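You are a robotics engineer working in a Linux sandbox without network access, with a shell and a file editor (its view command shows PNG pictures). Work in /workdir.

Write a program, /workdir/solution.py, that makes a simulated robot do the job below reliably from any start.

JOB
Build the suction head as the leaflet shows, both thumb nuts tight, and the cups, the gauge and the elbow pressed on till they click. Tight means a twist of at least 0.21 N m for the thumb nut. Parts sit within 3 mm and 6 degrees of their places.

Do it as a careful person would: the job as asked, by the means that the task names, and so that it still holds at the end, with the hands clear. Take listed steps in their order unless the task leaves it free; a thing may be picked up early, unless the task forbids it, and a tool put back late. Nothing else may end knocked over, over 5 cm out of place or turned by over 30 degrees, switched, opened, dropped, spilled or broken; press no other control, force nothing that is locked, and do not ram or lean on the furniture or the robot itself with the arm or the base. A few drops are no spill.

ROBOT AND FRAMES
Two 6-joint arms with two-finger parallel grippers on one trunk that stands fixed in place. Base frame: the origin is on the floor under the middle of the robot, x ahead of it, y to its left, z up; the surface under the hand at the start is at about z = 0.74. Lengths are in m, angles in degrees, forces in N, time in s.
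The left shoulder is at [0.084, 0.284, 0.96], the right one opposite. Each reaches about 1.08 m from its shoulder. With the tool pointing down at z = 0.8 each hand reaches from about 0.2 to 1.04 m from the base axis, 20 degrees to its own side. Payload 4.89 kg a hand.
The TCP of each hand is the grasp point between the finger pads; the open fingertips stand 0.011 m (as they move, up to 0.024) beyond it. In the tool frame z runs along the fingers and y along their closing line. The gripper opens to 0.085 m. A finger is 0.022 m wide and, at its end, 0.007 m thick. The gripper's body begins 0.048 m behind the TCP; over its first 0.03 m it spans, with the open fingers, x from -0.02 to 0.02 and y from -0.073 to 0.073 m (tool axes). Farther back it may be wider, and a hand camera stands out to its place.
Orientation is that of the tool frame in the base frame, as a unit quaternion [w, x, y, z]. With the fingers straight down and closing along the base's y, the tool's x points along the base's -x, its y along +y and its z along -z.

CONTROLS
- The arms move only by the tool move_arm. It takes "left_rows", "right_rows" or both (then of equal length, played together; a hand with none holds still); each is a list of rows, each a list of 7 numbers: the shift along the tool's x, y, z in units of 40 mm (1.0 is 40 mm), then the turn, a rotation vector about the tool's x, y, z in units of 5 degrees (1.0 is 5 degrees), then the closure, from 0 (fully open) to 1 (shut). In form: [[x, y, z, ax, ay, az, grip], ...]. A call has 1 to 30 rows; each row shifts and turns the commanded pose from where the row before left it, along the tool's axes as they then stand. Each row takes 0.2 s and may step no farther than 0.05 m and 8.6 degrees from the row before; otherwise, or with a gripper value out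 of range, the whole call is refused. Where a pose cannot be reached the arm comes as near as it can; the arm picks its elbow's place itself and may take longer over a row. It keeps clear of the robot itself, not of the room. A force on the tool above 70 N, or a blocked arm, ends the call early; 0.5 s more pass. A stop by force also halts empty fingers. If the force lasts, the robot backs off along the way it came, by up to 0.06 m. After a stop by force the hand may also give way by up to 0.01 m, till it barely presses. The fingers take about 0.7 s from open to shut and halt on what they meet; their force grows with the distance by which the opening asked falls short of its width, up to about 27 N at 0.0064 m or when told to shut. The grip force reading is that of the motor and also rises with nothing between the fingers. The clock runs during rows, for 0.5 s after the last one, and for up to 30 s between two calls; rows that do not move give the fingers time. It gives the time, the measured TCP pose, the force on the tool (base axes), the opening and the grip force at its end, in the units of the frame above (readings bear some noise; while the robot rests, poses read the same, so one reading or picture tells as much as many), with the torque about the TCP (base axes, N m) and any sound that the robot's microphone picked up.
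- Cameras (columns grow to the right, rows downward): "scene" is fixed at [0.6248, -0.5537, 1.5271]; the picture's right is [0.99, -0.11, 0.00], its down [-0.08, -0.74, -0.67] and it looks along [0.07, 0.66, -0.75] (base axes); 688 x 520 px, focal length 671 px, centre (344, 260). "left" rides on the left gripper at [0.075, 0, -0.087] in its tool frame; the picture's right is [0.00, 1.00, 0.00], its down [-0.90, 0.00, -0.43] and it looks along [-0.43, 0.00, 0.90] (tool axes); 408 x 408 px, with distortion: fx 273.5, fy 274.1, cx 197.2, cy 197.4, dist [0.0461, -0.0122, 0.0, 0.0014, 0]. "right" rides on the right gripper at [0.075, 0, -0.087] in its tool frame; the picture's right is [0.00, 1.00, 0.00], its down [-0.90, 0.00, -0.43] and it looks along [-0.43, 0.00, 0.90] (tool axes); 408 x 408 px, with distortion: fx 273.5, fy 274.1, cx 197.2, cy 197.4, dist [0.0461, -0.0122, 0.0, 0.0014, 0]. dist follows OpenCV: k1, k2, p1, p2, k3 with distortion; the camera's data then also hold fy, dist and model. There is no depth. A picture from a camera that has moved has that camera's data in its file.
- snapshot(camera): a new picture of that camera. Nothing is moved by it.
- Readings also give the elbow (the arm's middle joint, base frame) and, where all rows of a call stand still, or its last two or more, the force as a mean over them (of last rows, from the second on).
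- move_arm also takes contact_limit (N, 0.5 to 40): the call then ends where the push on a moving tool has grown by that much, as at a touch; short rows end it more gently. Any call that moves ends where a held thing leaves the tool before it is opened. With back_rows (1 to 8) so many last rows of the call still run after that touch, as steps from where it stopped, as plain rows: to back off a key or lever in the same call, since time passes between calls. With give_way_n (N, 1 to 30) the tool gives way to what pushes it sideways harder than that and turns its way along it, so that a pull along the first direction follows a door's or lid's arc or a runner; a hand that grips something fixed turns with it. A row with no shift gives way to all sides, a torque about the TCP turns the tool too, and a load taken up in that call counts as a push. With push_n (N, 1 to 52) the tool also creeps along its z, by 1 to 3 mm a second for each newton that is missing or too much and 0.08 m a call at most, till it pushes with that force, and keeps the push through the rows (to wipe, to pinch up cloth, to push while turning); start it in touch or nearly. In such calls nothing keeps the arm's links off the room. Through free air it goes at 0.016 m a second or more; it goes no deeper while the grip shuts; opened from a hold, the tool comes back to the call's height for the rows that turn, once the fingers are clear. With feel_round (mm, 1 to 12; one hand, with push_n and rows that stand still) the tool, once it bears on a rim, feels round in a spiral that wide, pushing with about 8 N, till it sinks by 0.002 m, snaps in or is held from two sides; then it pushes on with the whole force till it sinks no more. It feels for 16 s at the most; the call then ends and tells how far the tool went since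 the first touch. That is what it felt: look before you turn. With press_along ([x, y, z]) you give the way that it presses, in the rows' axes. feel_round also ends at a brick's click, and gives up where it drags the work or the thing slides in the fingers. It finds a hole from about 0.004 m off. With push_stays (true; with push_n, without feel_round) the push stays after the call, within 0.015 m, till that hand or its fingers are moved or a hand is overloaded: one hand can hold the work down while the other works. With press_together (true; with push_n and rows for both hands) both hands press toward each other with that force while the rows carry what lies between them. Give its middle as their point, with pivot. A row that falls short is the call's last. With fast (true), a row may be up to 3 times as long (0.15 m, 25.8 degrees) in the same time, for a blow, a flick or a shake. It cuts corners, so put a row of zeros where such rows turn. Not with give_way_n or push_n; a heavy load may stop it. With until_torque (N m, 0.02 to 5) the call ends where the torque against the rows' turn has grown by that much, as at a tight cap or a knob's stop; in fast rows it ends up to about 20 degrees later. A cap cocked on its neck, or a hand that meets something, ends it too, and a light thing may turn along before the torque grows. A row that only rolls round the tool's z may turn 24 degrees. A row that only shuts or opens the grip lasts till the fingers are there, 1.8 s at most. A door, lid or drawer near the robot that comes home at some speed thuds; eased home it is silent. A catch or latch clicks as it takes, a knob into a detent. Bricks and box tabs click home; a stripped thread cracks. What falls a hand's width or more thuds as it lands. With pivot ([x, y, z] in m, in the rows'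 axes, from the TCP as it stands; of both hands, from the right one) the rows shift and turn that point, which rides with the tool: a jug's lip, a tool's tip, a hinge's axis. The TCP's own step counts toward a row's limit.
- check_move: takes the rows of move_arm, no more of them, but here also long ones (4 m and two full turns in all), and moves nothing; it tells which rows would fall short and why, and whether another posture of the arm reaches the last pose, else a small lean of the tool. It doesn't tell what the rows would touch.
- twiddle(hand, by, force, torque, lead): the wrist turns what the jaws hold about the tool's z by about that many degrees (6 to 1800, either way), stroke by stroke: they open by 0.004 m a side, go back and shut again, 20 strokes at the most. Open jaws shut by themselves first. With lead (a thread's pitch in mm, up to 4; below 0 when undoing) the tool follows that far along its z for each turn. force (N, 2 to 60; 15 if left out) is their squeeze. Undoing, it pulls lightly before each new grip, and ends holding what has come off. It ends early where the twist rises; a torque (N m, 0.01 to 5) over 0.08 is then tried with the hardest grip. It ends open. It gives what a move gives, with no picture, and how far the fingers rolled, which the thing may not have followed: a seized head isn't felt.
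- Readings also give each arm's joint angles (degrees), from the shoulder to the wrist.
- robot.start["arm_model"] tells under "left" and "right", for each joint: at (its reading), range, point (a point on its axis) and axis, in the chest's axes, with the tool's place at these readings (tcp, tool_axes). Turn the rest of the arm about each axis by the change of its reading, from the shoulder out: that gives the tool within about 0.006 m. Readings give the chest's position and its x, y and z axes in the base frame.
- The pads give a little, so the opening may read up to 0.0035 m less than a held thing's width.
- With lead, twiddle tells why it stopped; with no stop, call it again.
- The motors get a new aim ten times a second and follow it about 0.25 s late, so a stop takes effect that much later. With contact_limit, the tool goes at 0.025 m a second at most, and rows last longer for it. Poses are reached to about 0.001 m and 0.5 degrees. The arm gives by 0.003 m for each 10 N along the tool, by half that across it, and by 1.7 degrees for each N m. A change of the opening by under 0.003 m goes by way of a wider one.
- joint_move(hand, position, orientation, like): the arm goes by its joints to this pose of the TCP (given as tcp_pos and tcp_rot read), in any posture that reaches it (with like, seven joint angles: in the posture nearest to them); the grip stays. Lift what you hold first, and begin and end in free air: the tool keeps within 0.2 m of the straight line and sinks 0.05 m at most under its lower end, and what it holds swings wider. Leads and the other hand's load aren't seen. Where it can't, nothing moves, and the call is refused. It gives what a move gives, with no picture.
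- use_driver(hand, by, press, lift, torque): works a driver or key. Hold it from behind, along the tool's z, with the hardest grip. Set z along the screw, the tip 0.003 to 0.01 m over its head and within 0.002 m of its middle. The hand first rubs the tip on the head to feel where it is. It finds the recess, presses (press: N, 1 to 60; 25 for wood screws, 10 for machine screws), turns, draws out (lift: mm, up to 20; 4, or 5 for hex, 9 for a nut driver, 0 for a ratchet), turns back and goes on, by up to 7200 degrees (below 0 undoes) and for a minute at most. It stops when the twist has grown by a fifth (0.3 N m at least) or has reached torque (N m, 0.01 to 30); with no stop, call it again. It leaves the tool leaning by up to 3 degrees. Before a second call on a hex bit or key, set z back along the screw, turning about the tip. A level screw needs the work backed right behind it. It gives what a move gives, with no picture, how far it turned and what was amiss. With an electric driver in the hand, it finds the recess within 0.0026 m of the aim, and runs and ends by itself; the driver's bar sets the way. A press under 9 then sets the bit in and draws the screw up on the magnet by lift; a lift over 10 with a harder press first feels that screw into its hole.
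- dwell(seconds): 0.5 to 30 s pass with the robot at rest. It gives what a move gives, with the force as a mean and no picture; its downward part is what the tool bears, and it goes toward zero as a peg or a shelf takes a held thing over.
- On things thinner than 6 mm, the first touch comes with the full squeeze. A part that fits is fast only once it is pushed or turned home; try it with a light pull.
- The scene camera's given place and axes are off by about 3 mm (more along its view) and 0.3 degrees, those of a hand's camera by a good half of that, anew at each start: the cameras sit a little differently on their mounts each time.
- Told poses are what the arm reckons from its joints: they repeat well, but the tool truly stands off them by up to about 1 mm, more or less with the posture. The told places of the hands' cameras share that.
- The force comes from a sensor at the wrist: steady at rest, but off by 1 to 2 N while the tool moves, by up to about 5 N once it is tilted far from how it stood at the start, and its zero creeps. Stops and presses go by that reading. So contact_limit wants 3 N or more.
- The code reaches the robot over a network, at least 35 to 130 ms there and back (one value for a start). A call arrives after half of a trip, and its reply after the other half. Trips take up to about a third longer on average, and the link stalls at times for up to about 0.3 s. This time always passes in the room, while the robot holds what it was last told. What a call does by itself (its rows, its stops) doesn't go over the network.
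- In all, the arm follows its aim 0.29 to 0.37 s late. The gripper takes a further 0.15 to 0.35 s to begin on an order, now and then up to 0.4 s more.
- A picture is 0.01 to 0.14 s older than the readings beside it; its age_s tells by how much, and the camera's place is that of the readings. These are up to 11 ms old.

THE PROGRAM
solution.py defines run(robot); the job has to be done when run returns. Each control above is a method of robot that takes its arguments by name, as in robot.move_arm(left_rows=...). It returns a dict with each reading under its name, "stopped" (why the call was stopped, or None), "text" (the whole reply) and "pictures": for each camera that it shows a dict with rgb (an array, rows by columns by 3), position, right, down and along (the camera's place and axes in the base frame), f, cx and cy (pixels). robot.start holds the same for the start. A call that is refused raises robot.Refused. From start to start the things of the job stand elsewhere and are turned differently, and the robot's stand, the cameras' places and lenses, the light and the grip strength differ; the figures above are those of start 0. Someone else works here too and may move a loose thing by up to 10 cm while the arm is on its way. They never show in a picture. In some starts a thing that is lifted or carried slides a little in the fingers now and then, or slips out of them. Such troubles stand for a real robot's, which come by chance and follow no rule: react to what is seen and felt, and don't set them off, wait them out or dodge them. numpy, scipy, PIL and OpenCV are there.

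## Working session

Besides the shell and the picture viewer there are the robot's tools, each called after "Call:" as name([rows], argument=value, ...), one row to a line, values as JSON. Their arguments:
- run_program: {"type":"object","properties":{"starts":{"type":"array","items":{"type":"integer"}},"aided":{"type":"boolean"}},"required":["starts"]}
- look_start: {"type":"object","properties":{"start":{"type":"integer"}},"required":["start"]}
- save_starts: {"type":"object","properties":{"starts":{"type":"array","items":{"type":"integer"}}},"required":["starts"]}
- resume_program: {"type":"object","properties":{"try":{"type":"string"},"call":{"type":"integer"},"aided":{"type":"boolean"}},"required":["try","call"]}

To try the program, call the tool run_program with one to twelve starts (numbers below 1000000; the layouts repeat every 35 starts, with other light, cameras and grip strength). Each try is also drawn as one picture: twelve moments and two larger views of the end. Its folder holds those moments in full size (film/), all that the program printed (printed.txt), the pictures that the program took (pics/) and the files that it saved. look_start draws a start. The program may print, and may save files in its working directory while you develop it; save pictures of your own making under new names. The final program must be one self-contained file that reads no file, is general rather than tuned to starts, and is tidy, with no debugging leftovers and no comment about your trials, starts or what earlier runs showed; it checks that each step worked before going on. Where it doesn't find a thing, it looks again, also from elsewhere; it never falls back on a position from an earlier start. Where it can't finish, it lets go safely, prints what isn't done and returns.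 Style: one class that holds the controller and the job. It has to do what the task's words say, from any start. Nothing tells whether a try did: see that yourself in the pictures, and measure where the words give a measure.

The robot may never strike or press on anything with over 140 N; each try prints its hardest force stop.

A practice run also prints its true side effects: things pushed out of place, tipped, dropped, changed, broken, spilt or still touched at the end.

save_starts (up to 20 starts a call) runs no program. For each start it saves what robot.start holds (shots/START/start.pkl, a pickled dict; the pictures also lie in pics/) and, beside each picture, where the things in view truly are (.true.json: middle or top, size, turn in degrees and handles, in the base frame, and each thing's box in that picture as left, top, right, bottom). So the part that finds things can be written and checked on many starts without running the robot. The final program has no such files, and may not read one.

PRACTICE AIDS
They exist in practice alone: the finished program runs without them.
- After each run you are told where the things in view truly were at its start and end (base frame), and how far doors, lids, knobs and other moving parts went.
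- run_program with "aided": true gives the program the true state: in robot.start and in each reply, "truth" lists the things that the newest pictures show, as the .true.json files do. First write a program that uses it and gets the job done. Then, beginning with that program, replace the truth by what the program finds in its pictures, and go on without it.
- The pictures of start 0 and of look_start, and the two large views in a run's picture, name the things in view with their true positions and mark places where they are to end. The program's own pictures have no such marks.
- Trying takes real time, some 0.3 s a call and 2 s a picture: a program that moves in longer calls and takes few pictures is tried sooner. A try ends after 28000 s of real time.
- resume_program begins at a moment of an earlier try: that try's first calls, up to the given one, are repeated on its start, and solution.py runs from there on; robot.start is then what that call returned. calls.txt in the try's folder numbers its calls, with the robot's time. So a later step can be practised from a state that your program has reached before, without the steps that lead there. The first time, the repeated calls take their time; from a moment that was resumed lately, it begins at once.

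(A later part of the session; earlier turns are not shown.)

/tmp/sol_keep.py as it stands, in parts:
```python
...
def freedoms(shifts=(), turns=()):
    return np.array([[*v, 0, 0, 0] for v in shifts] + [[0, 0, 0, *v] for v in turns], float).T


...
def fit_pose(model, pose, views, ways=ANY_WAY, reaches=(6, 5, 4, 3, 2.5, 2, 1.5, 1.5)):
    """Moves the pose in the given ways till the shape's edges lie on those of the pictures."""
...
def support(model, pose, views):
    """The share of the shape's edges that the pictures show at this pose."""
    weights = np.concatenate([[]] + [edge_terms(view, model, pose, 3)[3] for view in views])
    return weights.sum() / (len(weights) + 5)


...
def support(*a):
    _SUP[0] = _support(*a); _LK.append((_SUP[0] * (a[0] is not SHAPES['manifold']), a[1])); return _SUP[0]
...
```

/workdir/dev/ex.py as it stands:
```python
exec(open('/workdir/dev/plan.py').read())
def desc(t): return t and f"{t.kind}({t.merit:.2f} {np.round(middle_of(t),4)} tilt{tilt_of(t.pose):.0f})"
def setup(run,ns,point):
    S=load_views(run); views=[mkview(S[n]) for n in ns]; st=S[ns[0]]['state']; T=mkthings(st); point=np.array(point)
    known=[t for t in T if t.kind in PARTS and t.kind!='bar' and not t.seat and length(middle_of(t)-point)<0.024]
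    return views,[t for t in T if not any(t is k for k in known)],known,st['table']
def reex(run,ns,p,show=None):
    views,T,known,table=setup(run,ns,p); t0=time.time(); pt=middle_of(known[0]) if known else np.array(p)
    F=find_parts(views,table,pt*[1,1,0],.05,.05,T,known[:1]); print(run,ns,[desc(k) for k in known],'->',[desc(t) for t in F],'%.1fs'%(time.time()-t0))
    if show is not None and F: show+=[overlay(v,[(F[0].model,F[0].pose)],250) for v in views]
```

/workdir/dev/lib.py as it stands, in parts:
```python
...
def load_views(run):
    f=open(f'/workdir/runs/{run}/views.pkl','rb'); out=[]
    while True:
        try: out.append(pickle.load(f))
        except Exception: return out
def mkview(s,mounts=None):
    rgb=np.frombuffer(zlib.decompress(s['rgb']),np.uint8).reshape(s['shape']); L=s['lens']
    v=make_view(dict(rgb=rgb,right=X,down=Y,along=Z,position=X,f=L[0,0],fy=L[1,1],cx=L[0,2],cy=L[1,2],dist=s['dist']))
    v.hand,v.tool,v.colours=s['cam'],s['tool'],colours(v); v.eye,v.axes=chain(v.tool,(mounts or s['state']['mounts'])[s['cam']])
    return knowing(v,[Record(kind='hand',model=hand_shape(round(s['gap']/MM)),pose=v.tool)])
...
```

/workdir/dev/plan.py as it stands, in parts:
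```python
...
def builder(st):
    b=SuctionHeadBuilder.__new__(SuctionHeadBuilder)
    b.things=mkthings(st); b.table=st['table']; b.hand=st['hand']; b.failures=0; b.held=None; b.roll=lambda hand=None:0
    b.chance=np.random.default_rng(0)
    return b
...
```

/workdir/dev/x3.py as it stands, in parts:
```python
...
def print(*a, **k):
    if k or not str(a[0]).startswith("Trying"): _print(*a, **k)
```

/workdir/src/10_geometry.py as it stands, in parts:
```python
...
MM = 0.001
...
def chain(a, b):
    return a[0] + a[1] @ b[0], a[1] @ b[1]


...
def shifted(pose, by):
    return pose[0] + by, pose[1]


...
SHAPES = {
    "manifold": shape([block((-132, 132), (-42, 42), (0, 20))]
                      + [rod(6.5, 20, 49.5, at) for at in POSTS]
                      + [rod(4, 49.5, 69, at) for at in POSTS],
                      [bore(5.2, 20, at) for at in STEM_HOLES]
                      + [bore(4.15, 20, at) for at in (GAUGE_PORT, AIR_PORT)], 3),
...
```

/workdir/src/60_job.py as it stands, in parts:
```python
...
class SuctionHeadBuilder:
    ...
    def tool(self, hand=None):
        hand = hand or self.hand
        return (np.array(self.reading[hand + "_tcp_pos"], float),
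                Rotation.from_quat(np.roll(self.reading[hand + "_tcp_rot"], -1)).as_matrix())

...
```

View /workdir/v/a.png

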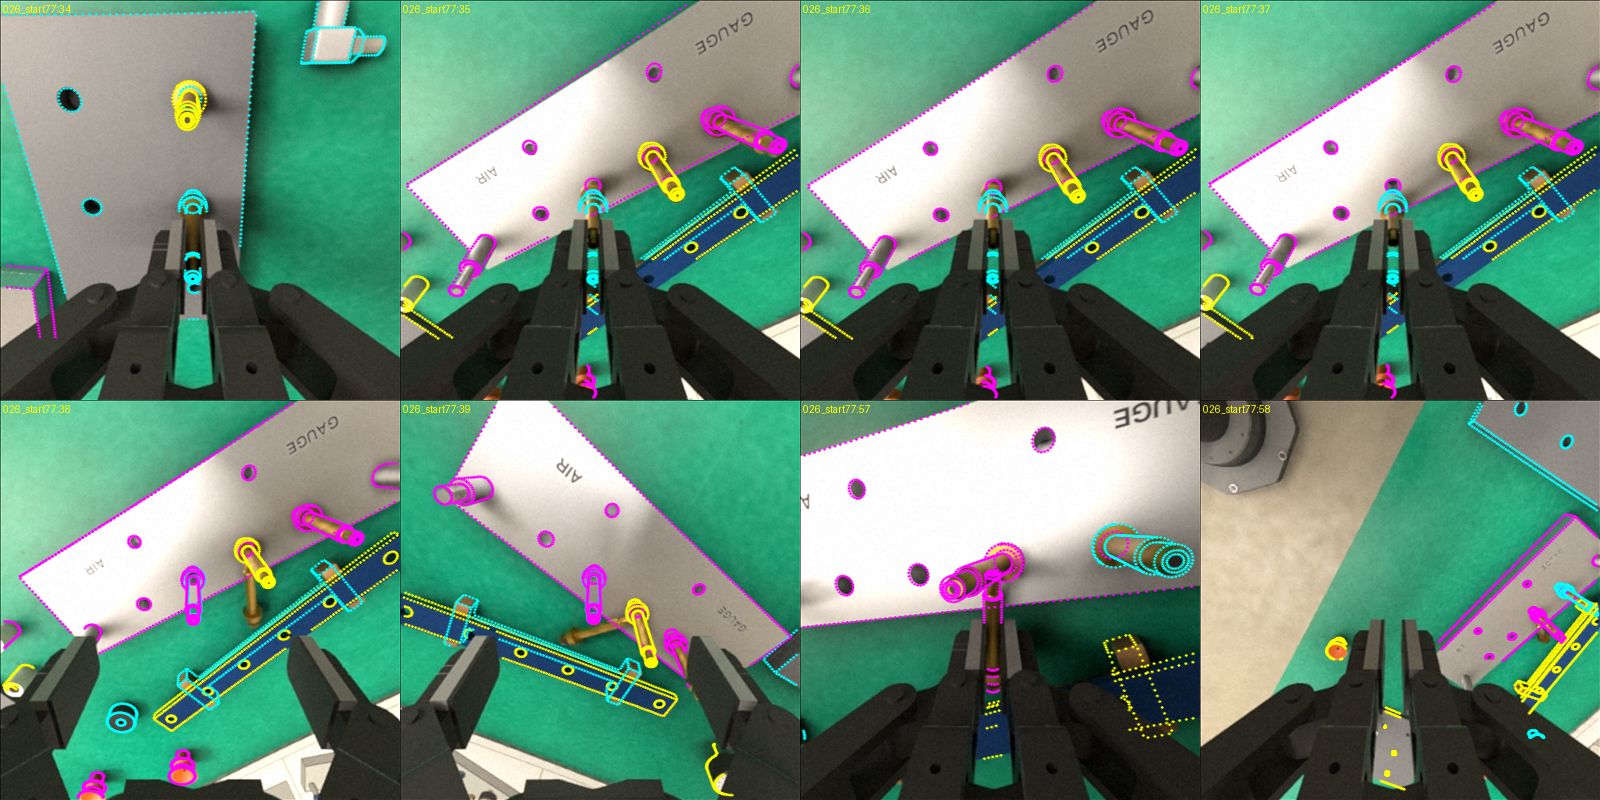

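```bash
cd /workdir && cat dev/hold.py; sed -n 1,200p dev/debug.py
```

```text
exec(open('/workdir/dev/ex.py').read())
CASES=[('016_start1',194,'line'),('016_start2',181,'pick'),('018_start44',179,'pick'),('018_start53',136,'pick'),('018_start53',137,'line'),('019_start41',75,'line'),('025_start39',125,'line'),('019_start7',40,'line'),('021_start46',147,'pick'),('025_start43',65,'line'),('025_start53',203,'pick'),('025_start76',129,'line')]
def rehold(s,at):
    b=builder(s['state']); v=mkview(s); h=s['state']['held']; b.held=Record(model=SHAPES[h['kind']],**{'pivot':np.mean(PARTS[h['kind']].band)*MM*Z,**h})
    before=chain(v.tool,h['hold'])
    if at=='pick': v=knowing(v,b.things); b.measure_hold(v,freedoms([X,Y]))
    else: b.measure_hold(v,freedoms([Z,v.tool[1][:,1]]),(0,5,-5,10,-10))
    return b,v,before,chain(v.tool,b.held.hold)
if __name__=='__main__':
    ims=[]
    for run,n,at in CASES:
        s=load_views(run)[n]; b,v,p0,p1=rehold(s,at); m=b.held.model
        print(run,n,b.held.kind,at,'sup %.2f n%d -> %.2f n%d'%(support(m,p0,[v]),len(visible_edges(v,m,p0)[0]),support(m,p1,[v]),len(visible_edges(v,m,p1)[0])),((carry(p1,m.middle)-carry(p0,m.middle))/MM).round(1),round(length(turn_vector(p1[1]@p0[1].T))),'gap %.1f'%(s['gap']/MM))
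        im=overlay(v,[(m,p0),(m,p1)],380,half=60,gamma=.7); cv2.putText(im,f'{run}:{n}',(4,14),0,.45,(255,255,0)); ims.append(im)
    cv2.imwrite('/workdir/v/a.png',np.vstack([np.hstack(ims[i:i+4]) for i in range(0,12,4)])[...,::-1])


# ======== dev-only instrumentation
import pickle, time, traceback, zlib
np.set_printoptions(precision=4, suppress=True, linewidth=200, legacy="1.25")
_LOG = open("log.txt", "w", buffering=1); _SHOTS = open("views.pkl", "wb"); _N = [0]; _T0 = time.time()
_B = SuctionHeadBuilder
def _log(self, *a): print(f"[{_CALLS[0]} t{self.reading['t']:.0f} r{time.time()-_T0:.0f}]", *a, file=_LOG)
_CALLS = [0]
def _desc(t): return f"{t.kind}({t.merit:.2f} {np.round(middle_of(t),4)} tilt{tilt_of(t.pose):.0f})"
def _wrap(name, before=None, after=None):
    f = getattr(_B, name)
    def g(self, *a, **k):
        c = before(self, *a, **k) if before else None
        r = f(self, *a, **k)
        if after: after(self, r, c, *a, **k)
        return r
    setattr(_B, name, g)
def _state(self):
    return dict(things=[(t.kind, t.pose, t.seat, t.merit) for t in self.things], table=self.table, mounts=dict(self.mounts), hand=self.hand,
                closure=dict(self.closure), held=self.held and {k: v for k, v in vars(self.held).items() if k != "model"}, call=_CALLS[0])
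def _pic(self, v, c, hand=None):
    pickle.dump(dict(n=_N[0], rgb=zlib.compress(v.rgb.astype(np.uint8).tobytes(), 1), shape=v.rgb.shape, lens=v.lens, dist=v.dist, cam=v.hand, tool=v.tool,
                     gap=self.gap(v.hand), state=_state(self), truth=_TRUTH[0]), _SHOTS); _SHOTS.flush(); _N[0] += 1
_TRUTH = [None]
_wrap("picture", after=_pic)
_wrap("survey", after=lambda s, r, c: _log(s, "SURVEY v%d" % _N[0], " ".join(f"{t.kind}:{t.merit:.2f}" + (f"/{tilt_of(t.pose):.0f}" if tilt_of(t.pose) > 1 else "") for t in s.things if t.kind in PARTS and not t.seat), _desc(s.the("manifold"))))
_wrap("calibrate", lambda s, h, v: s.mounts[h], lambda s, r, c, h, v: _log(s, "mount", h, s.mounts[h][0] / MM, "moved", (s.mounts[h][0] - c[0]) / MM, turn_vector(s.mounts[h][1] @ c[1].T).round(2), s.the("manifold").pose[0]))
_wrap("examine", lambda s, p: list(s.things), lambda s, r, c, p: _log(s, " examine v%d" % _N[0], s.hand, r and _desc(r), r and ((middle_of(r) - middle_of(p)) / MM).round(1), "new:", [_desc(t) for t in s.things if t is not r and not any(t is o for o in c)]))
_wrap("examine_bar", after=lambda s, r, c: _log(s, " examine bar v%d" % _N[0], r and _desc(r), round(_SUP[0], 2)))
_wrap("next_move", after=lambda s, r, c, t, seat: _log(s, " move", r[0] and f"{r[0].hand} cost {r[0].cost:.2f} lean {lean_of(r[0].tool[1]):.0f}->{r[0].lean:.0f} open {r[0].opening:.3f}", "to", "seat" if r[1].seat else "rack" if r[1].board else "table"))
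_LK = []; _SUP = [0]; _support = support
def support(*a):
    _SUP[0] = _support(*a); _LK.append((_SUP[0] * (a[0] is not SHAPES['manifold']), a[1])); return _SUP[0]
def _mh(s, r, c, view, *a, **k):
    p = chain(view.tool, s.held.hold)
    _log(s, "  hold v%d" % (_N[0] - 1), "d", ((s.held.hold[0] - c[0]) / MM).round(2), turn_vector(s.held.hold[1] @ c[1].T).round(1), "sup %.2f gap %.1f" % (_support(s.held.model, p, [view]), s.gap() / MM))
_wrap("measure_hold", lambda s, *a, **k: s.held.hold, _mh)
_wrap("refit", lambda s, b, v: b.pose, lambda s, r, c, b, v: _log(s, "  refit v%d" % (_N[0] - 1), b.kind, ((b.pose[0] - c[0]) / MM).round(2)[:2], round(turn_vector(b.pose[1] @ c[1].T)[2], 2), "sup %.2f" % _SUP[0]))
_wrap("line_up", after=lambda s, r, c, b, p, h: _log(s, "  lined", ((s.held_pose()[0] - chain(b.pose, p)[0]) / MM).round(2), turn_vector(s.held_pose()[1] @ chain(b.pose, p)[1].T).round(2)))
_wrap("lower", after=lambda s, r, c, g, *a, **k: _log(s, "  lowered", ((s.held_pose()[0] - g[0]) / MM).round(2), s.reading[s.hand + "_wrist_force"], "stop" if s.reading["stopped"] else ""))
_wrap("inspect", lambda *a: _N[0], lambda s, r, c, kind, seat: _log(s, " INSPECT v%d+%d" % (c, _N[0] - c), kind, r and "%.2f" % r.merit, r and ((r.pose[0] - chain(s.the("manifold").pose, seat)[0]) / MM).round(1), s.fastened))
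_presence = presence; _PR = [0]
def presence(*a):
    _PR[0] = _presence(*a); return _PR[0]
_wrap("pick", after=lambda s, r, c, t, g: _log(s, "  picked pres %.2f" % _PR[0], ((s.tool()[0] - g.tool[0]) / MM).round(1), "grip", s.reading[s.hand + "_finger_force"]))
_wrap("lift", after=lambda s, r, c, *a: r or _log(s, "  lift held down"))
def _pl(s, r, c, rows, **o):
    heard = [l for l in s.reading["text"].splitlines() if l.startswith("heard")]
    if heard or set(o) - {"contact_limit", "fast", "until_torque"} or ("until_torque" in o and r):
        _log(s, "   play", {k: v for k, v in o.items() if k not in ("press_along", "pivot")}, "went", ((s.tool()[0] - c[0]) / MM).round(1), "F", s.reading[s.hand + "_wrist_force"], "M", s.reading[s.hand + "_moment"][2], (s.reading["stopped"] or "")[:110], heard)
_wrap("play", lambda s, *a, **k: s.tool(), _pl)
_TW = []
_wrap("twist", after=lambda s, r, c: _TW.append(round(r, 2)))
_wrap("tighten", lambda *a: _TW.clear(), lambda s, r, c, ce, idle, n: _log(s, "  tighten", r, "idle %.2f" % idle, _TW))
def _bo(s):
    _log(s, "TROUBLE v%d pres%.2f" % (_N[0], _PR[0]), traceback.format_exc().strip().splitlines()[-1], [l.split(" in ")[-1] for l in traceback.format_exc().splitlines() if "File" in l and not l.endswith(" g")])
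_wrap("back_off", _bo)
def _inst(s, kind, seat):
    k = [i for i, x in enumerate(LEAFLET) if x[1] is seat][0]
    _log(s, "== STEP", k, kind); pickle.dump(_state(s), open(f"state{k}.pkl", "wb"))
    if k >= DEV.get("stop", 99): raise SystemExit
_wrap("install", _inst)
class _R:
    def __init__(s, r): s.r = r; s.start = r.start; s.Refused = r.Refused
    def __getattr__(s, n):
        def f(**k):
            _CALLS[0] += 1
            if time.time() - _T0 > DEV.get("limit", 5000): raise SystemExit
            r = getattr(s.r, n)(**k)
            if n == "snapshot": _TRUTH[0] = r.get("truth")
            return r
        return f
def run(robot):
    robot = _R(robot)
    try:
        if "state" in DEV:
            st = pickle.loads(DEV["state"]); _CALLS[0] = st["call"]
            robot.start = dict(robot.dwell(seconds=0.5), pictures={h: robot.snapshot(camera=h)["pictures"][h] for h in SIDES})
            b = _B(robot); b.outdated = False; b.table, b.mounts, b.hand, b.closure = st["table"], st["mounts"], st["hand"], st["closure"]
            for kind, pose, seat, merit in st["things"]:
                t = thing_at(kind, pose); t.seat = seat; t.merit = merit; b.things.append(t)
            inst = _B.install
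            _B.install = lambda s, kind, seat: [i for i, x in enumerate(LEAFLET) if x[1] is seat][0] < DEV["step"] or inst(s, kind, seat)
        else:
            b = _B(robot)
            if "only" in DEV:
                inst = _B.install
                _B.install = lambda s, kind, seat: [i for i, x in enumerate(LEAFLET) if x[1] is seat][0] not in DEV["only"] or inst(s, kind, seat)
        (experiment if "experiment" in globals() else _B.build)(b)
        _log(b, "END")
    except SystemExit: print("dev stop", file=_LOG)
    except Exception: print(traceback.format_exc(), file=_LOG)
```

```bash
cd /workdir && cat > dev/h2.py <<'EOF'
exec(open('/workdir/dev/ex.py').read())
S=load_views('026_start77')
for n in (35,36,37,84):
    s=S[n]; b=builder(s['state']); v=mkview(s); h=s['state']['held']; m=SHAPES['stem']
    pose=chain(v.tool,h['hold']); ways=freedoms([Z,v.tool[1][:,1]])
    out=[]
    for sl in range(-10,46,5):
        f=fit_pose(m,shifted(pose,-sl*MM*Z),[v],ways); out.append('%d>%.1f:%.2f'%(sl,(pose[0][2]-f[0][2])/MM,support(m,f,[v])))
    print(n,'pivot',h['pivot']/MM,' '.join(out))
EOF
OMP_NUM_THREADS=1 python dev/h2.py; grep -n "PARTS = " -A22 src/*.py | cut -c1-170
```

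```text
35 pivot [ 0.   0.  44.5] -10>-10.4:0.24 -5>-3.9:0.29 0>0.2:0.32 5>4.4:0.25 10>10.4:0.34 15>16.8:0.45 20>20.7:0.46 25>26.1:0.42 30>31.4:0.43 35>34.1:0.41 40>39.9:0.33 45>45.7:0.30
36 pivot [ 0.   0.  44.5] -10>-10.4:0.26 -5>-4.1:0.25 0>-0.2:0.28 5>4.2:0.24 10>10.5:0.32 15>16.8:0.46 20>20.4:0.53 25>26.6:0.46 30>31.5:0.41 35>34.6:0.41 40>40.2:0.35 45>44.2:0.30
37 pivot [ 0.   0.  44.5] -10>-10.1:0.28 -5>-5.9:0.25 0>1.0:0.23 5>4.3:0.21 10>10.2:0.19 15>15.9:0.22 20>18.7:0.29 25>23.9:0.23 30>30.6:0.28 35>33.9:0.27 40>39.5:0.30 45>47.2:0.22
84 pivot [ 0.   0.  44.5] -10>-11.8:0.26 -5>-4.6:0.17 0>0.5:0.44 5>4.4:0.32 10>10.0:0.26 15>14.3:0.26 20>19.1:0.25 25>26.2:0.21 30>31.3:0.21 35>35.2:0.23 40>42.1:0.21 45>45.6:0.23
src/10_geometry.py:172:PARTS = {kind: Record(tilts=tilts, thickest=thickest, band=band, tip=tip, lowest=lowest, slide=slide,
src/10_geometry.py-173-                      spigot=kind in ("stem", "gauge", "elbow"))
src/10_geometry.py-174-         for kind, tilts, thickest, band, tip, lowest, slide in [
src/10_geometry.py-175-             ("stem", (0, 25, 50, 68, 82, 95, 106, 118), 15, (26, 63), 44, 19.5, 12),
src/10_geometry.py-176-             ("sleeve", (0, 90), 12, (0, 24), 8, 2, 56),
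src/10_geometry.py-177-             ("bar", (0,), 3, (0, 6), -4, -12, 32),
src/10_geometry.py-178-             ("nut", (0, 22, 45, 90, 180), 9, (4, 15), 4.5, 2, 13),
src/10_geometry.py-179-             ("cup", (0, 67, 81, 180), 15, (20, 24), 9, 4, 10),
src/10_geometry.py-180-             ("gauge", (0, 54, 90, 180), 31, (23, 39), 22, 15, 12),
src/10_geometry.py-181-             ("elbow", (0, 48, -90, 180), 25, (17, 34), 19, 14.5, 12)]}
src/10_geometry.py-182-BELLOWS = (11, 14), 24.6  # the band and the width by which a cup is taken from behind
src/10_geometry.py-183-STEM_ENDS = [((12, 18), 16), ((56, 73), 8)]  # the same for a stem whose middle is hemmed in
src/10_geometry.py-184-
src/10_geometry.py-185-# The leaflet, step by step: each part and its pose in the manifold's frame.
src/10_geometry.py-186-LEAFLET = [(kind, (np.array([x, y, z]) * MM, turn(Z, yaw)))
src/10_geometry.py-187-           for kind, places, z, yaw in [
src/10_geometry.py-188-               ("stem", STEM_HOLES, 8, 0), ("sleeve", STEM_HOLES, 26, 0), ("bar", [(0, 22)], 50, 0),
src/10_geometry.py-189-               ("nut", POSTS, 56, 0), ("cup", STEM_HOLES, 72, 0), ("gauge", [GAUGE_PORT], 8, 0),
src/10_geometry.py-190-               ("elbow", [AIR_PORT], 8, -90)]
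src/10_geometry.py-191-           for x, y in places]
src/10_geometry.py-192-CLICKING = ("cup", "gauge", "elbow")
src/10_geometry.py-193-FASTENED = STUBBY = CLICKING + ("nut",)
src/10_geometry.py-194-
```

```bash
cd /workdir && awk '/STEP 10 /{p=1} /STEP 11 /{p=0} p' runs/026_start78/log.txt | grep -v refit | cut -c1-240 | head -40; for s in 75 78; do awk '/STEP 16 /{p=1} p' runs/026_start$s/log.txt | grep -v refit | cut -c1-200; done
```

```text
[314 t557 r824] == STEP 10 nut
[319 t568 r834]  examine v94 right nut(0.56 [ 0.8041 -0.3154  0.7461] tilt1) [ 0.4  0.4 -1.4] new: []
[319 t568 r834]  move right cost 0.13 lean 6->5 open 0.042 to seat
[324 t575 r840]   hold v95 d [-0.18 -0.24  0.02] [ 0.  0. -0.] sup 0.57 gap 28.0
[324 t575 r840]   picked pres 0.68 [ 0.5  0.1 -0.1] grip 30.7
[327 t580 r845]   hold v96 d [-0.    0.04 -0.03] [-0.  0.  0.] sup 0.61 gap 28.0
[329 t582 r847]   lined [ 0.03  0.63 17.23] [-0.13 -0.12 -0.22]
[330 t584 r851]   lowered [ 0.3  -0.27  6.23] [0.0, -0.4, 0.8] stop
[509 t820 r1151] TROUBLE v127 pres0.68 RuntimeError: the hand has no room to turn the nut ['install', 'advance', 'deliver', 'fasten', 'screw_down']
[513 t825 r1155]  INSPECT v127+1 nut 0.65 [ 0.1  0.3 -0.5] False
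[518 t832 r1161]   hold v129 d [-0.01 -0.08  0.  ] [ 0. -0.  0.] sup 0.54 gap 28.0
[518 t832 r1161]   picked pres 0.56 [-0.1  0.  -0.3] grip 30.7
[520 t834 r1166]   lift held down
[526 t843 r1179]    play {'fast': False, 'until_torque': 0.1} went [-1.   2.5 -0.4] F [0.8, -0.4, 0.9] M -0.03 stopped in row 14 (right hand): the torque grew by the amount asked; the commanded pose is now the measured on []
[541 t861 r1209]   tighten True idle 0.03 [0.14, 0.15, 0.18, 0.18, 0.22, 0.26, 0.35, 0.3, 0.38, 0.37]
[545 t866 r1214]  INSPECT v132+1 nut 0.61 [ 0.  -0.1 -0.5] True
[518 t901 r1211] == STEP 16 elbow
[522 t904 r1215]  examine v145 left elbow(0.54 [0.5246 0.0055 0.7471] tilt90) [-0.3  0.   0. ] new: []
[522 t904 r1216]  move left cost 6.35 lean 60->30 open 0.043 to rack
[527 t914 r1224]   hold v146 d [ 0.   -0.08  0.  ] [ 0. -0. -0.] sup 0.61 gap 28.5
[527 t914 r1224]   picked pres 0.62 [-0.1  0.2  0.5] grip 32.0
[530 t921 r1231]   hold v147 d [0.09 0.03 0.16] [ 0. -0.  0.] sup 0.64 gap 28.5
[532 t923 r1232]   lined [ 0.25  0.1  15.64] [ 0.06 -0.08  0.  ]
[533 t926 r1235]   lowered [0.45 0.2  2.04] [2.0, 0.6, 1.3] stop
[543 t952 r1295]  examine v152 left elbow(0.30 [0.6233 0.2837 0.7635] tilt4) [-0.   0.1 -2. ] new: []
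[543 t952 r1295]  move left cost 0.08 lean 4->0 open 0.029 to seat
[548 t969 r1303]   hold v153 d [-0.16  0.08  0.  ] [-0. -0.  0.] sup 0.60 gap 15.3
[548 t969 r1303]   picked pres 0.59 [0.7 1.4 0.6] grip 31.8
[551 t974 r1307]   hold v154 d [-0.   -0.03 -0.1 ] [ 0. -0.  0.] sup 0.72 gap 15.3
[553 t976 r1308]   lined [-0.01 -0.89 15.84] [-0.18  0.16  0.19]
[554 t978 r1311]   lowered [ 0.39 -0.29 -0.46] [1.4, 1.2, 3.9] 
[555 t980 r1315]    play {'push_n': 12} went [ 0.   0.  -0.7] F [-1.8, 1.9, 12.0] M -0.1  ['heard: snap']
[556 t982 r1317]    play {} went [-0.2  0.1 -0.3] F [0.8, 0.5, 0.5] M -0.02  ['heard: pop']
[559 t985 r1319]  INSPECT v155+1 elbow 0.54 [0.  0.  0.7] False
[563 t991 r1324]    play {} went [ 0.2 -0.2  0.2] F [2.0, 0.0, 1.1] M -0.01  ['heard: snap']
[564 t991 r1325]   hold v157 d [-0.62  0.08 -0.  ] [-0. -0.  0.] sup 0.64 gap 14.7
[564 t991 r1325]   picked pres 0.64 [ 0.3 -0.4 -0.1] grip 31.8
[568 t995 r1329]  INSPECT v158+1 elbow 0.59 [0.  0.1 1.3] True
[569 t999 r1331] END
[647 t1021 r1350] == STEP 16 elbow
[651 t1026 r1356]  examine v165 left elbow(0.55 [0.967  0.3933 0.7471] tilt90) [0.2 0.3 0. ] new: []
[651 t1026 r1361]  move left cost 1.05 lean 0->0 open 0.049 to table
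[656 t1040 r1368]   hold v166 d [ 0.26 -0.02  0.  ] [ 0.  0. -0.] sup 0.48 gap 36.0
[656 t1040 r1368]   picked pres 0.55 [-0.7  0.   0.2] grip 30.5
[659 t1049 r1375]   lowered [-0.79  0.4   0.08] [-0.2, 1.0, 1.8] 
[665 t1055 r1379]  examine v169 left elbow(0.61 [0.7689 0.0402 0.7471] tilt90) [-0.3 -0.3 -0.1] new: []
[665 t1055 r1380]  move left cost 6.37 lean 60->30 open 0.043 to rack
[670 t1065 r1387]   hold v170 d [ 0.04 -0.14  0.07] [ 0.  0. -0.] sup 0.62 gap 28.4
[670 t1065 r1387]   picked pres 0.66 [ 0.7  0.6 -0.5] grip 30.7
[673 t1071 r1392]   hold v171 d [ 0.18 -0.06  0.31] [ 0. -0.  0.] sup 0.62 gap 28.4
[675 t1074 r1394]   lined [ 0.2   0.08 15.88] [-0.11 -0.01  0.15]
[676 t1076 r1395]   lowered [0.56 0.22 1.7 ] [1.1, 0.6, 2.6] 
[686 t1091 r1427]  examine v176 left elbow(0.32 [0.8061 0.4743 0.7635] tilt0) [ 0.3  0.5 -1.7] new: []
[686 t1091 r1427]  move left cost 0.07 lean 0->0 open 0.029 to seat
[691 t1106 r1435]   hold v177 d [ 0.42  0.   -0.  ] [-0. -0.  0.] sup 0.66 gap 14.8
[691 t1106 r1435]   picked pres 0.59 [ 0.8 -0.3  0.2] grip 30.5
[694 t1112 r1441]   hold v178 d [-0.   -0.02 -0.13] [-0. -0.  0.] sup 0.75 gap 14.8
[696 t1114 r1443]   lined [ 0.36  0.49 15.93] [ 0.34 -0.22  0.14]
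[697 t1117 r1446]   lowered [0.75 0.29 0.33] [-0.3, 1.4, 1.4] 
[698 t1119 r1451]    play {'push_n': 12} went [ 0.3  0.2 -0.9] F [-2.2, 1.9, 10.9] M -0.05  ['heard: snap']
[699 t1121 r1453]    play {} went [-0.2  0.1 -0.3] F [-0.4, 0.5, -0.7] M 0.02  ['heard: pop']
[702 t1124 r1455]  INSPECT v179+1 elbow 0.68 [-0.  -0.   0.5] False
[706 t1130 r1459]    play {} went [0.3 0.2 0.1] F [1.8, 1.1, 0.1] M -0.03  ['heard: snap']
[707 t1130 r1460]   hold v181 d [-0.45  0.17  0.  ] [ 0. -0.  0.] sup 0.69 gap 15.2
[707 t1130 r1460]   picked pres 0.73 [ 0.4  0.2 -0.4] grip 31.3
[711 t1136 r1464]  INSPECT v182+1 elbow 0.72 [-0.  -0.   1.5] True
[713 t1141 r1467] END
```

```bash
cd /workdir && for f in runs/0{16,18,21,22,26}_*/log.txt; do awk -v f=$f '/== STEP/{s=$6" "$7} /pop/{print f, s, $0}' $f | cut -c1-190; done; echo; for f in runs/0{22,26}_*/log.txt; do awk -v f=$f '/== STEP/{s=$7} /snap/{if(s=="elbow")print substr(f,6,12), $0}' $f | cut -c1-170; done
```

```text
runs/016_start1/log.txt 16 elbow [665 t1126 r920]    play {'contact_limit': 4.5} went [ 0.3  0.5 21.9] F [-0.5, 0.7, -1.1] M 0.01  ['heard: pop']
runs/016_start2/log.txt 16 elbow [646 t1064 r859]    play {} went [0. 0. 0.] F [-0.3, -0.5, 0.4] M 0.01  ['heard: pop']
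runs/016_start2/log.txt 16 elbow [661 t1086 r874]    play {} went [ 0.   0.  -0.1] F [-0.2, 0.0, -0.4] M 0.03  ['heard: pop']
runs/016_start2/log.txt 16 elbow [669 t1099 r891]    play {'contact_limit': 4.5} went [-0.1  0.1  0.2] F [0.8, -0.2, 1.6] M 0.02 stopped in row 3 (left hand): the force on the tool changed b
runs/016_start22/log.txt 16 elbow [601 t969 r760]    play {'push_n': 40} went [  1.8   0.1 -10.9] F [-1.7, -2.0, 38.3] M 0.05  ['heard: pop']
runs/016_start5/log.txt 16 elbow [600 t995 r853]    play {'contact_limit': 10} went [-0.3  0.2 -0.4] F [2.8, -1.8, 0.6] M -0.05  ['heard: pop']
runs/026_start75/log.txt 16 elbow [556 t982 r1317]    play {} went [-0.2  0.1 -0.3] F [0.8, 0.5, 0.5] M -0.02  ['heard: pop']
runs/026_start78/log.txt 16 elbow [699 t1121 r1453]    play {} went [-0.2  0.1 -0.3] F [-0.4, 0.5, -0.7] M 0.02  ['heard: pop']

022_start36/ [590 t1073 r1717]    play {'push_n': 12} went [ 0.  0. -1.] F [-2.2, 0.8, 11.4] M 0.09  ['heard: snap']
022_start37/ [716 t1265 r2132]    play {'push_n': 12} went [ 0.  -0.3 -0.6] F [-0.8, -1.3, 11.2] M -0.07  ['heard: snap']
022_start40/ [558 t1007 r1672]    play {'push_n': 12} went [ 0.2  0.  -0.9] F [-2.8, 2.7, 11.5] M 0.01  ['heard: snap']
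022_start42/ [561 t957 r1582]    play {'contact_limit': 5} went [ -0.2   0.2 -14.3] F [-0.9, 0.7, 1.7] M -0.01 stopped in row 9 (left hand): the force on the tool changed
022_start49/ [581 t1006 r1796]    play {'push_n': 12} went [-0.3  0.  -0.7] F [-3.3, -1.8, 12.0] M 0.04  ['heard: snap']
022_start62/ [565 t1040 r1692]    play {'push_n': 12} went [-0.1  0.  -1.1] F [0.9, -0.6, 12.5] M -0.18  ['heard: snap']
022_start63/ [549 t980 r1763]    play {'push_n': 12} went [ 0.6  0.5 -1.1] F [1.2, 1.1, 11.6] M 0.03  ['heard: snap']
022_start64/ [521 t924 r1663]    play {'push_n': 12} went [ 0.1 -0.4 -1. ] F [-3.7, -1.1, 12.4] M -0.01  ['heard: snap']
022_start66/ [536 t964 r1646]    play {'push_n': 12} went [-0.1  0.1 -1.2] F [-0.2, -1.2, 10.7] M -0.02  ['heard: snap']
022_start67/ [534 t944 r1584]    play {'push_n': 8, 'feel_round': 4} went [  1.2   0.  -11.8] F [0.1, 0.3, 1.4] M 0.03 stopped in row 2 (left hand): it sank and bears aga
022_start68/ [513 t894 r1583]    play {'push_n': 12} went [ 0.4 -0.3 -1.1] F [-3.6, 1.4, 12.8] M 0.0  ['heard: snap']
022_start69/ [558 t1024 r1745]    play {'contact_limit': 5} went [  0.3   0.4 -13.4] F [-0.6, 1.1, 0.5] M 0.03 stopped in row 8 (left hand): the force on the tool changed
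026_start57/ [656 t1167 r1426]    play {'push_n': 12} went [-0.3 -0.1 -1. ] F [2.0, 0.4, 10.5] M 0.01  ['heard: snap']
026_start65/ [514 t855 r1106]    play {'push_n': 12} went [ 0.   0.  -0.9] F [-0.5, 2.8, 12.2] M -0.04  ['heard: snap']
026_start70/ [580 t983 r1349]    play {'push_n': 12} went [ 0.2  0.2 -1.1] F [2.3, 0.6, 11.0] M 0.02  ['heard: snap']
026_start71/ [595 t956 r1325]    play {'push_n': 12} went [ 0.1  0.1 -0.7] F [0.6, 3.8, 11.8] M -0.13  ['heard: snap']
026_start72/ [626 t1147 r1490]    play {'push_n': 12} went [ 0.4 -0.3 -1. ] F [0.5, -1.6, 10.6] M 0.02  ['heard: snap']
026_start73/ [871 t1225 r1534]    play {'push_n': 12} went [ 0.   0.1 -2.3] F [-2.7, -2.6, 11.2] M 0.04  ['heard: snap']
026_start75/ [555 t980 r1315]    play {'push_n': 12} went [ 0.   0.  -0.7] F [-1.8, 1.9, 12.0] M -0.1  ['heard: snap']
026_start75/ [563 t991 r1324]    play {} went [ 0.2 -0.2  0.2] F [2.0, 0.0, 1.1] M -0.01  ['heard: snap']
026_start77/ [766 t1425 r1800]    play {'push_n': 8, 'feel_round': 4} went [  1.   -0.6 -11.6] F [0.4, 0.8, 0.8] M 0.03 stopped in row 2 (left hand): it sank and bears ag
026_start78/ [698 t1119 r1451]    play {'push_n': 12} went [ 0.3  0.2 -0.9] F [-2.2, 1.9, 10.9] M -0.05  ['heard: snap']
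026_start78/ [706 t1130 r1459]    play {} went [0.3 0.2 0.1] F [1.8, 1.1, 0.1] M -0.03  ['heard: snap']
026_start79/ [604 t1102 r1414]    play {'push_n': 12} went [ 0.3 -0.2 -0.9] F [-0.4, 2.1, 12.2] M 0.0  ['heard: snap']
026_start80/ [550 t918 r1182]    play {'push_n': 12} went [ 0.   0.  -1.2] F [0.6, -0.1, 11.1] M -0.07  ['heard: snap']
026_start81/ [528 t905 r1172]    play {'push_n': 12} went [-0.3 -0.2 -1. ] F [-3.5, -1.2, 11.7] M 0.0  ['heard: snap']
```

```bash
cd /workdir && grep -h "INSPECT.*elbow" runs/02[26]_*/log.txt | cut -c1-100 | awk '{print $4,$5,$6,$7,$8,$9,$10,$11,$12}' | tr '\n' ';'; echo; sed -n 560,570p runs/026_start75/calls.txt; cp solution.py /tmp/sol_dev.py; cat > solution.py <<'EOF'
def run(robot):
    def tr(tag):
        r = robot.snapshot(camera="left")
        print(tag, [(t.get("name"), t.get("middle")) for t in (r.get("truth") or []) if "elbow" in str(t) or "gauge" in str(t)])
    tr("start")
    for k in range(7):
        r = robot.move_arm(left_rows=[[0, 0, -0.025, 0, 0, 0, 1], [0, 0, 0, 0, 0, 0, 1], [0, 0, 0, 0, 0, 0, 1]])
        print(k + 1, r["left_tcp_pos"], r["left_wrist_force"], [l for l in r["text"].splitlines() if l.startswith("heard")])
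EOF
```

```text
INSPECT v170+1 elbow 0.64 [-0. -0.3 1.4] True ;INSPECT v218+1 elbow 0.69 [0. 0. 1.2] True ;INSPECT v155+1 elbow 0.69 [0. 0.1 1.4] True ;INSPECT v154+1 elbow 0.66 [0. 0.1 1.5] True ;INSPECT v176+1 elbow 0.64 [ 0. -0. 0.5] True;INSPECT v164+1 elbow 0.58 [0.1 0.1 1.5] True ;INSPECT v147+1 elbow 0.70 [-0. 0.1 0.9] True ;INSPECT v144+1 elbow 0.66 [0. 0.1 1.4] True ;INSPECT v149+1 elbow 0.54 [ 0. -0. 1.4] True;INSPECT v147+1 elbow 0.66 [ 0. -0.1 1.2] True;INSPECT v141+1 elbow 0.65 [0.2 0.3 1.1] True ;INSPECT v153+1 elbow 0.68 [-0. -0.1 1.2] True ;INSPECT v187+1 elbow 0.62 [ 0. -0.4 1. ];INSPECT v142+1 elbow 0.69 [-0. 0.1 1.2] True ;INSPECT v158+1 elbow 0.62 [ 0. -0.2 1.4] True;INSPECT v153+1 elbow 0.62 [-0. -0.3 1.6] True ;INSPECT v181+1 elbow 0.58 [-0. -0.1 1.3] True ;INSPECT v220+1 elbow 0.60 [-0. -0. 0.9] True ;INSPECT v155+1 elbow 0.54 [0. 0. 0.7] False ;INSPECT v158+1 elbow 0.59 [0. 0.1 1.3] True ;INSPECT v210+1 elbow 0.63 [-0. -0.2 1.8] True ;INSPECT v179+1 elbow 0.68 [-0. -0. 0.5] False ;INSPECT v182+1 elbow 0.72 [-0. -0. 1.5] True ;INSPECT v175+1 elbow 0.69 [ 0. -0.2 1.4] True;INSPECT v149+1 elbow 0.66 [-0. -0.2 1.2] True ;INSPECT v143+1 elbow 0.76 [-0.3 0.2 1.4] True ;
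560 987.1 s move_arm
561 987.2 s snapshot
562 989.6 s move_arm
563 991.0 s move_arm
564 991.0 s snapshot
565 992.4 s move_arm
566 993.4 s move_arm
567 995.1 s move_arm
568 995.1 s snapshot
569 998.8 s move_arm
```

Call:
resume_program(try="026_start75", call=564, aided=true)

```text
start 75: the program ran to its end; ended at 1001 s after 8 calls; force stops 0; side effects: sh elbow is still touched; picture: runs/027_start75/film.png
truly, at the start (base frame, m): vacuum manifold middle [0.659, 0.039, 0.774], turned -109.0 degrees; brass stem middle [0.569, 0.286, 0.783], turned -88.0 degrees; nylon sleeve middle [0.705, -0.179, 0.748], turned 177.0 degrees; brass stem middle [0.57, 0.226, 0.783], turned -88.0 degrees; nylon sleeve middle [0.653, -0.278, 0.76], turned 38.0 degrees; brass stem middle [0.629, 0.287, 0.783], turned -88.0 degrees; nylon sleeve middle [0.658, -0.144, 0.752], turned 178.0 degrees; brass stem middle [0.63, 0.227, 0.783], turned -88.0 degrees; nylon sleeve middle [0.726, -0.163, 0.752], turned -67.0 degrees; clamp bar middle [0.834, -0.006, 0.757], turned -70.0 degrees; suction cup middle [0.494, -0.348, 0.752], turned 41.0 degrees; suction cup middle [0.754, -0.445, 0.752], turned 152.0 degrees; suction cup middle [0.532, -0.156, 0.752], turned 108.0 degrees; suction cup middle [0.519, -0.335, 0.752], turned 58.0 degrees; thumb nut middle [0.831, -0.281, 0.747], turned 179.0 degrees; thumb nut middle [0.638, -0.389, 0.747], turned 41.0 degrees
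truly, at the end (base frame, m): vacuum manifold middle [0.659, 0.039, 0.774], turned -110.0 degrees; brass stem middle [0.687, 0.052, 0.784], turned -92.0 degrees; nylon sleeve middle [0.702, 0.094, 0.778], turned -171.0 degrees; brass stem middle [0.702, 0.094, 0.784], turned -93.0 degrees; clamp bar middle [0.68, 0.032, 0.793], turned -109.0 degrees; suction cup middle [0.657, -0.031, 0.824], turned -167.0 degrees; suction cup middle [0.702, 0.094, 0.824], turned 119.0 degrees; thumb nut middle [0.718, 0.141, 0.803], turned -177.0 degrees; thumb nut middle [0.64, -0.078, 0.803], turned 47.0 degrees; vacuum gauge middle [0.653, 0.088, 0.768], turned -69.0 degrees; air elbow middle [0.617, 0.007, 0.773], turned -109.0 degrees; bar rest middle [0.834, -0.006, 0.747], turned -70.0 degrees; stem holder middle [0.63, 0.257, 0.749], turned -88.0 degrees; peg board middle [0.66, -0.283, 0.747], turned -90.0 degrees; leaflet middle [1.023, -0.101, 0.873], turned -91.0 degrees
start []
1 [0.6232, 0.0055, 0.7918] [2.1, 0.4, -2.2] []
2 [0.6232, 0.0055, 0.7918] [1.3, 0.6, -5.8] []
3 [0.6235, 0.0053, 0.7947] [1.6, 0.8, 1.0] ['heard: pop']
4 [0.6235, 0.0052, 0.7954] [1.0, -0.3, 0.1] []
5 [0.6234, 0.0051, 0.7965] [0.9, 0.7, 0.1] []
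6 [0.6236, 0.0052, 0.7975] [1.1, 0.4, 0.1] []
7 [0.6233, 0.0051, 0.7986] [0.8, 0.5, 0.8] []
```

```bash
cd /workdir && tail -8 runs/022_start49/log.txt | cut -c1-200; cat > solution.py <<'EOF'
def run(robot):
    r = robot.dwell(seconds=2)
    print("gap", r["left_finger_gap"], r["right_finger_gap"], [l for l in r["text"].splitlines() if l.startswith("heard")])
    h = "left" if r["left_finger_gap"] < 0.03 else "right"
    r = robot.move_arm(**{h + "_rows": [[0, 0, 0, 0, 0, 0, 1]]})
    print("shut", r[h + "_wrist_force"], [l for l in r["text"].splitlines() if l.startswith("heard")])
    for k in range(5):
        r = robot.move_arm(**{h + "_rows": [[0, 0, -0.025, 0, 0, 0, 1], [0, 0, 0, 0, 0, 0, 1], [0, 0, 0, 0, 0, 0, 1]]})
        print(k + 1, r[h + "_tcp_pos"], r[h + "_wrist_force"], [l for l in r["text"].splitlines() if l.startswith("heard")])
EOF
```

```text
[577 t999 r1787]   hold v175 d [ 0.   -0.1  -0.34] [-0.  0.  0.] sup 0.55 gap 14.7
[577 t999 r1788]   refit v175 manifold [ 0.78 -0.11] -0.27 sup 0.63
[579 t1001 r1789]   lined [ 0.3   0.2  16.14] [ 0.23  0.03 -0.15]
[580 t1004 r1792]   lowered [1.28 0.3  0.44] [-0.7, -0.4, 2.9] 
[581 t1006 r1796]    play {'push_n': 12} went [-0.3  0.  -0.7] F [-3.3, -1.8, 12.0] M 0.04  ['heard: snap']
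[585 t1011 r1800]   refit v176 manifold [-0.36  0.01] -0.01 sup 0.76
[585 t1011 r1800]  INSPECT v176+1 elbow 0.64 [ 0.  -0.   0.5] True
[586 t1014 r1802] END
```

Call:
resume_program(try="022_start49", call=582)

```text
start 49: the program ran to its end; ended at 1018 s after 7 calls; force stops 0; side effects: sh elbow is still touched; picture: runs/028_start49/film.png
truly, at the start (base frame, m): vacuum manifold middle [0.594, -0.107, 0.774], turned 94.0 degrees; brass stem middle [0.716, 0.151, 0.783], turned -92.0 degrees; nylon sleeve middle [0.802, -0.432, 0.76], turned 131.0 degrees; brass stem middle [0.714, 0.091, 0.783], turned -92.0 degrees; nylon sleeve middle [0.649, -0.497, 0.752], turned -156.0 degrees; brass stem middle [0.776, 0.149, 0.783], turned -92.0 degrees; nylon sleeve middle [0.86, -0.343, 0.752], turned -111.0 degrees; brass stem middle [0.774, 0.089, 0.783], turned -92.0 degrees; nylon sleeve middle [0.737, -0.231, 0.752], turned 39.0 degrees; clamp bar middle [0.83, -0.095, 0.757], turned -87.0 degrees; suction cup middle [0.553, -0.35, 0.752], turned 164.0 degrees; suction cup middle [0.92, -0.428, 0.752], turned 16.0 degrees; suction cup middle [0.809, -0.273, 0.752], turned -25.0 degrees; suction cup middle [0.545, -0.284, 0.752], turned 34.0 degrees; thumb nut middle [0.565, -0.457, 0.747], turned -24.0 degrees; thumb nut middle [0.804, -0.541, 0.747], turned 53.0 degrees
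truly, at the end (base frame, m): vacuum manifold middle [0.594, -0.107, 0.774], turned 94.0 degrees; brass stem middle [0.571, -0.086, 0.784], turned -116.0 degrees; nylon sleeve middle [0.571, -0.086, 0.778], turned 164.0 degrees; brass stem middle [0.577, -0.174, 0.784], turned -107.0 degrees; nylon sleeve middle [0.568, -0.042, 0.778], turned -121.0 degrees; brass stem middle [0.568, -0.043, 0.784], turned -117.0 degrees; nylon sleeve middle [0.573, -0.131, 0.778], turned -95.0 degrees; brass stem middle [0.573, -0.13, 0.784], turned -118.0 degrees; nylon sleeve middle [0.577, -0.174, 0.778], turned 33.0 degrees; clamp bar middle [0.572, -0.108, 0.793], turned -86.0 degrees; suction cup middle [0.573, -0.13, 0.824], turned -177.0 degrees; suction cup middle [0.568, -0.043, 0.824], turned 66.0 degrees; suction cup middle [0.571, -0.086, 0.824], turned -6.0 degrees; suction cup middle [0.577, -0.174, 0.824], turned 38.0 degrees; thumb nut middle [0.579, -0.224, 0.803], turned -24.0 degrees; thumb nut middle [0.564, 0.008, 0.803], turned 82.0 degrees
gap 0.0851 0.0228 []
shut [-0.1, -0.5, 0.1] []
1 [0.6149, -0.0615, 0.7899] [-1.7, -1.6, 6.9] []
2 [0.6149, -0.0615, 0.7899] [-1.9, -1.3, 7.1] []
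3 [0.6149, -0.0615, 0.7899] [-1.3, -1.2, 4.7] []
4 [0.6149, -0.0615, 0.7899] [-0.7, -0.8, 2.8] []
5 [0.6149, -0.0615, 0.7899] [-0.2, -0.6, 0.3] []
```

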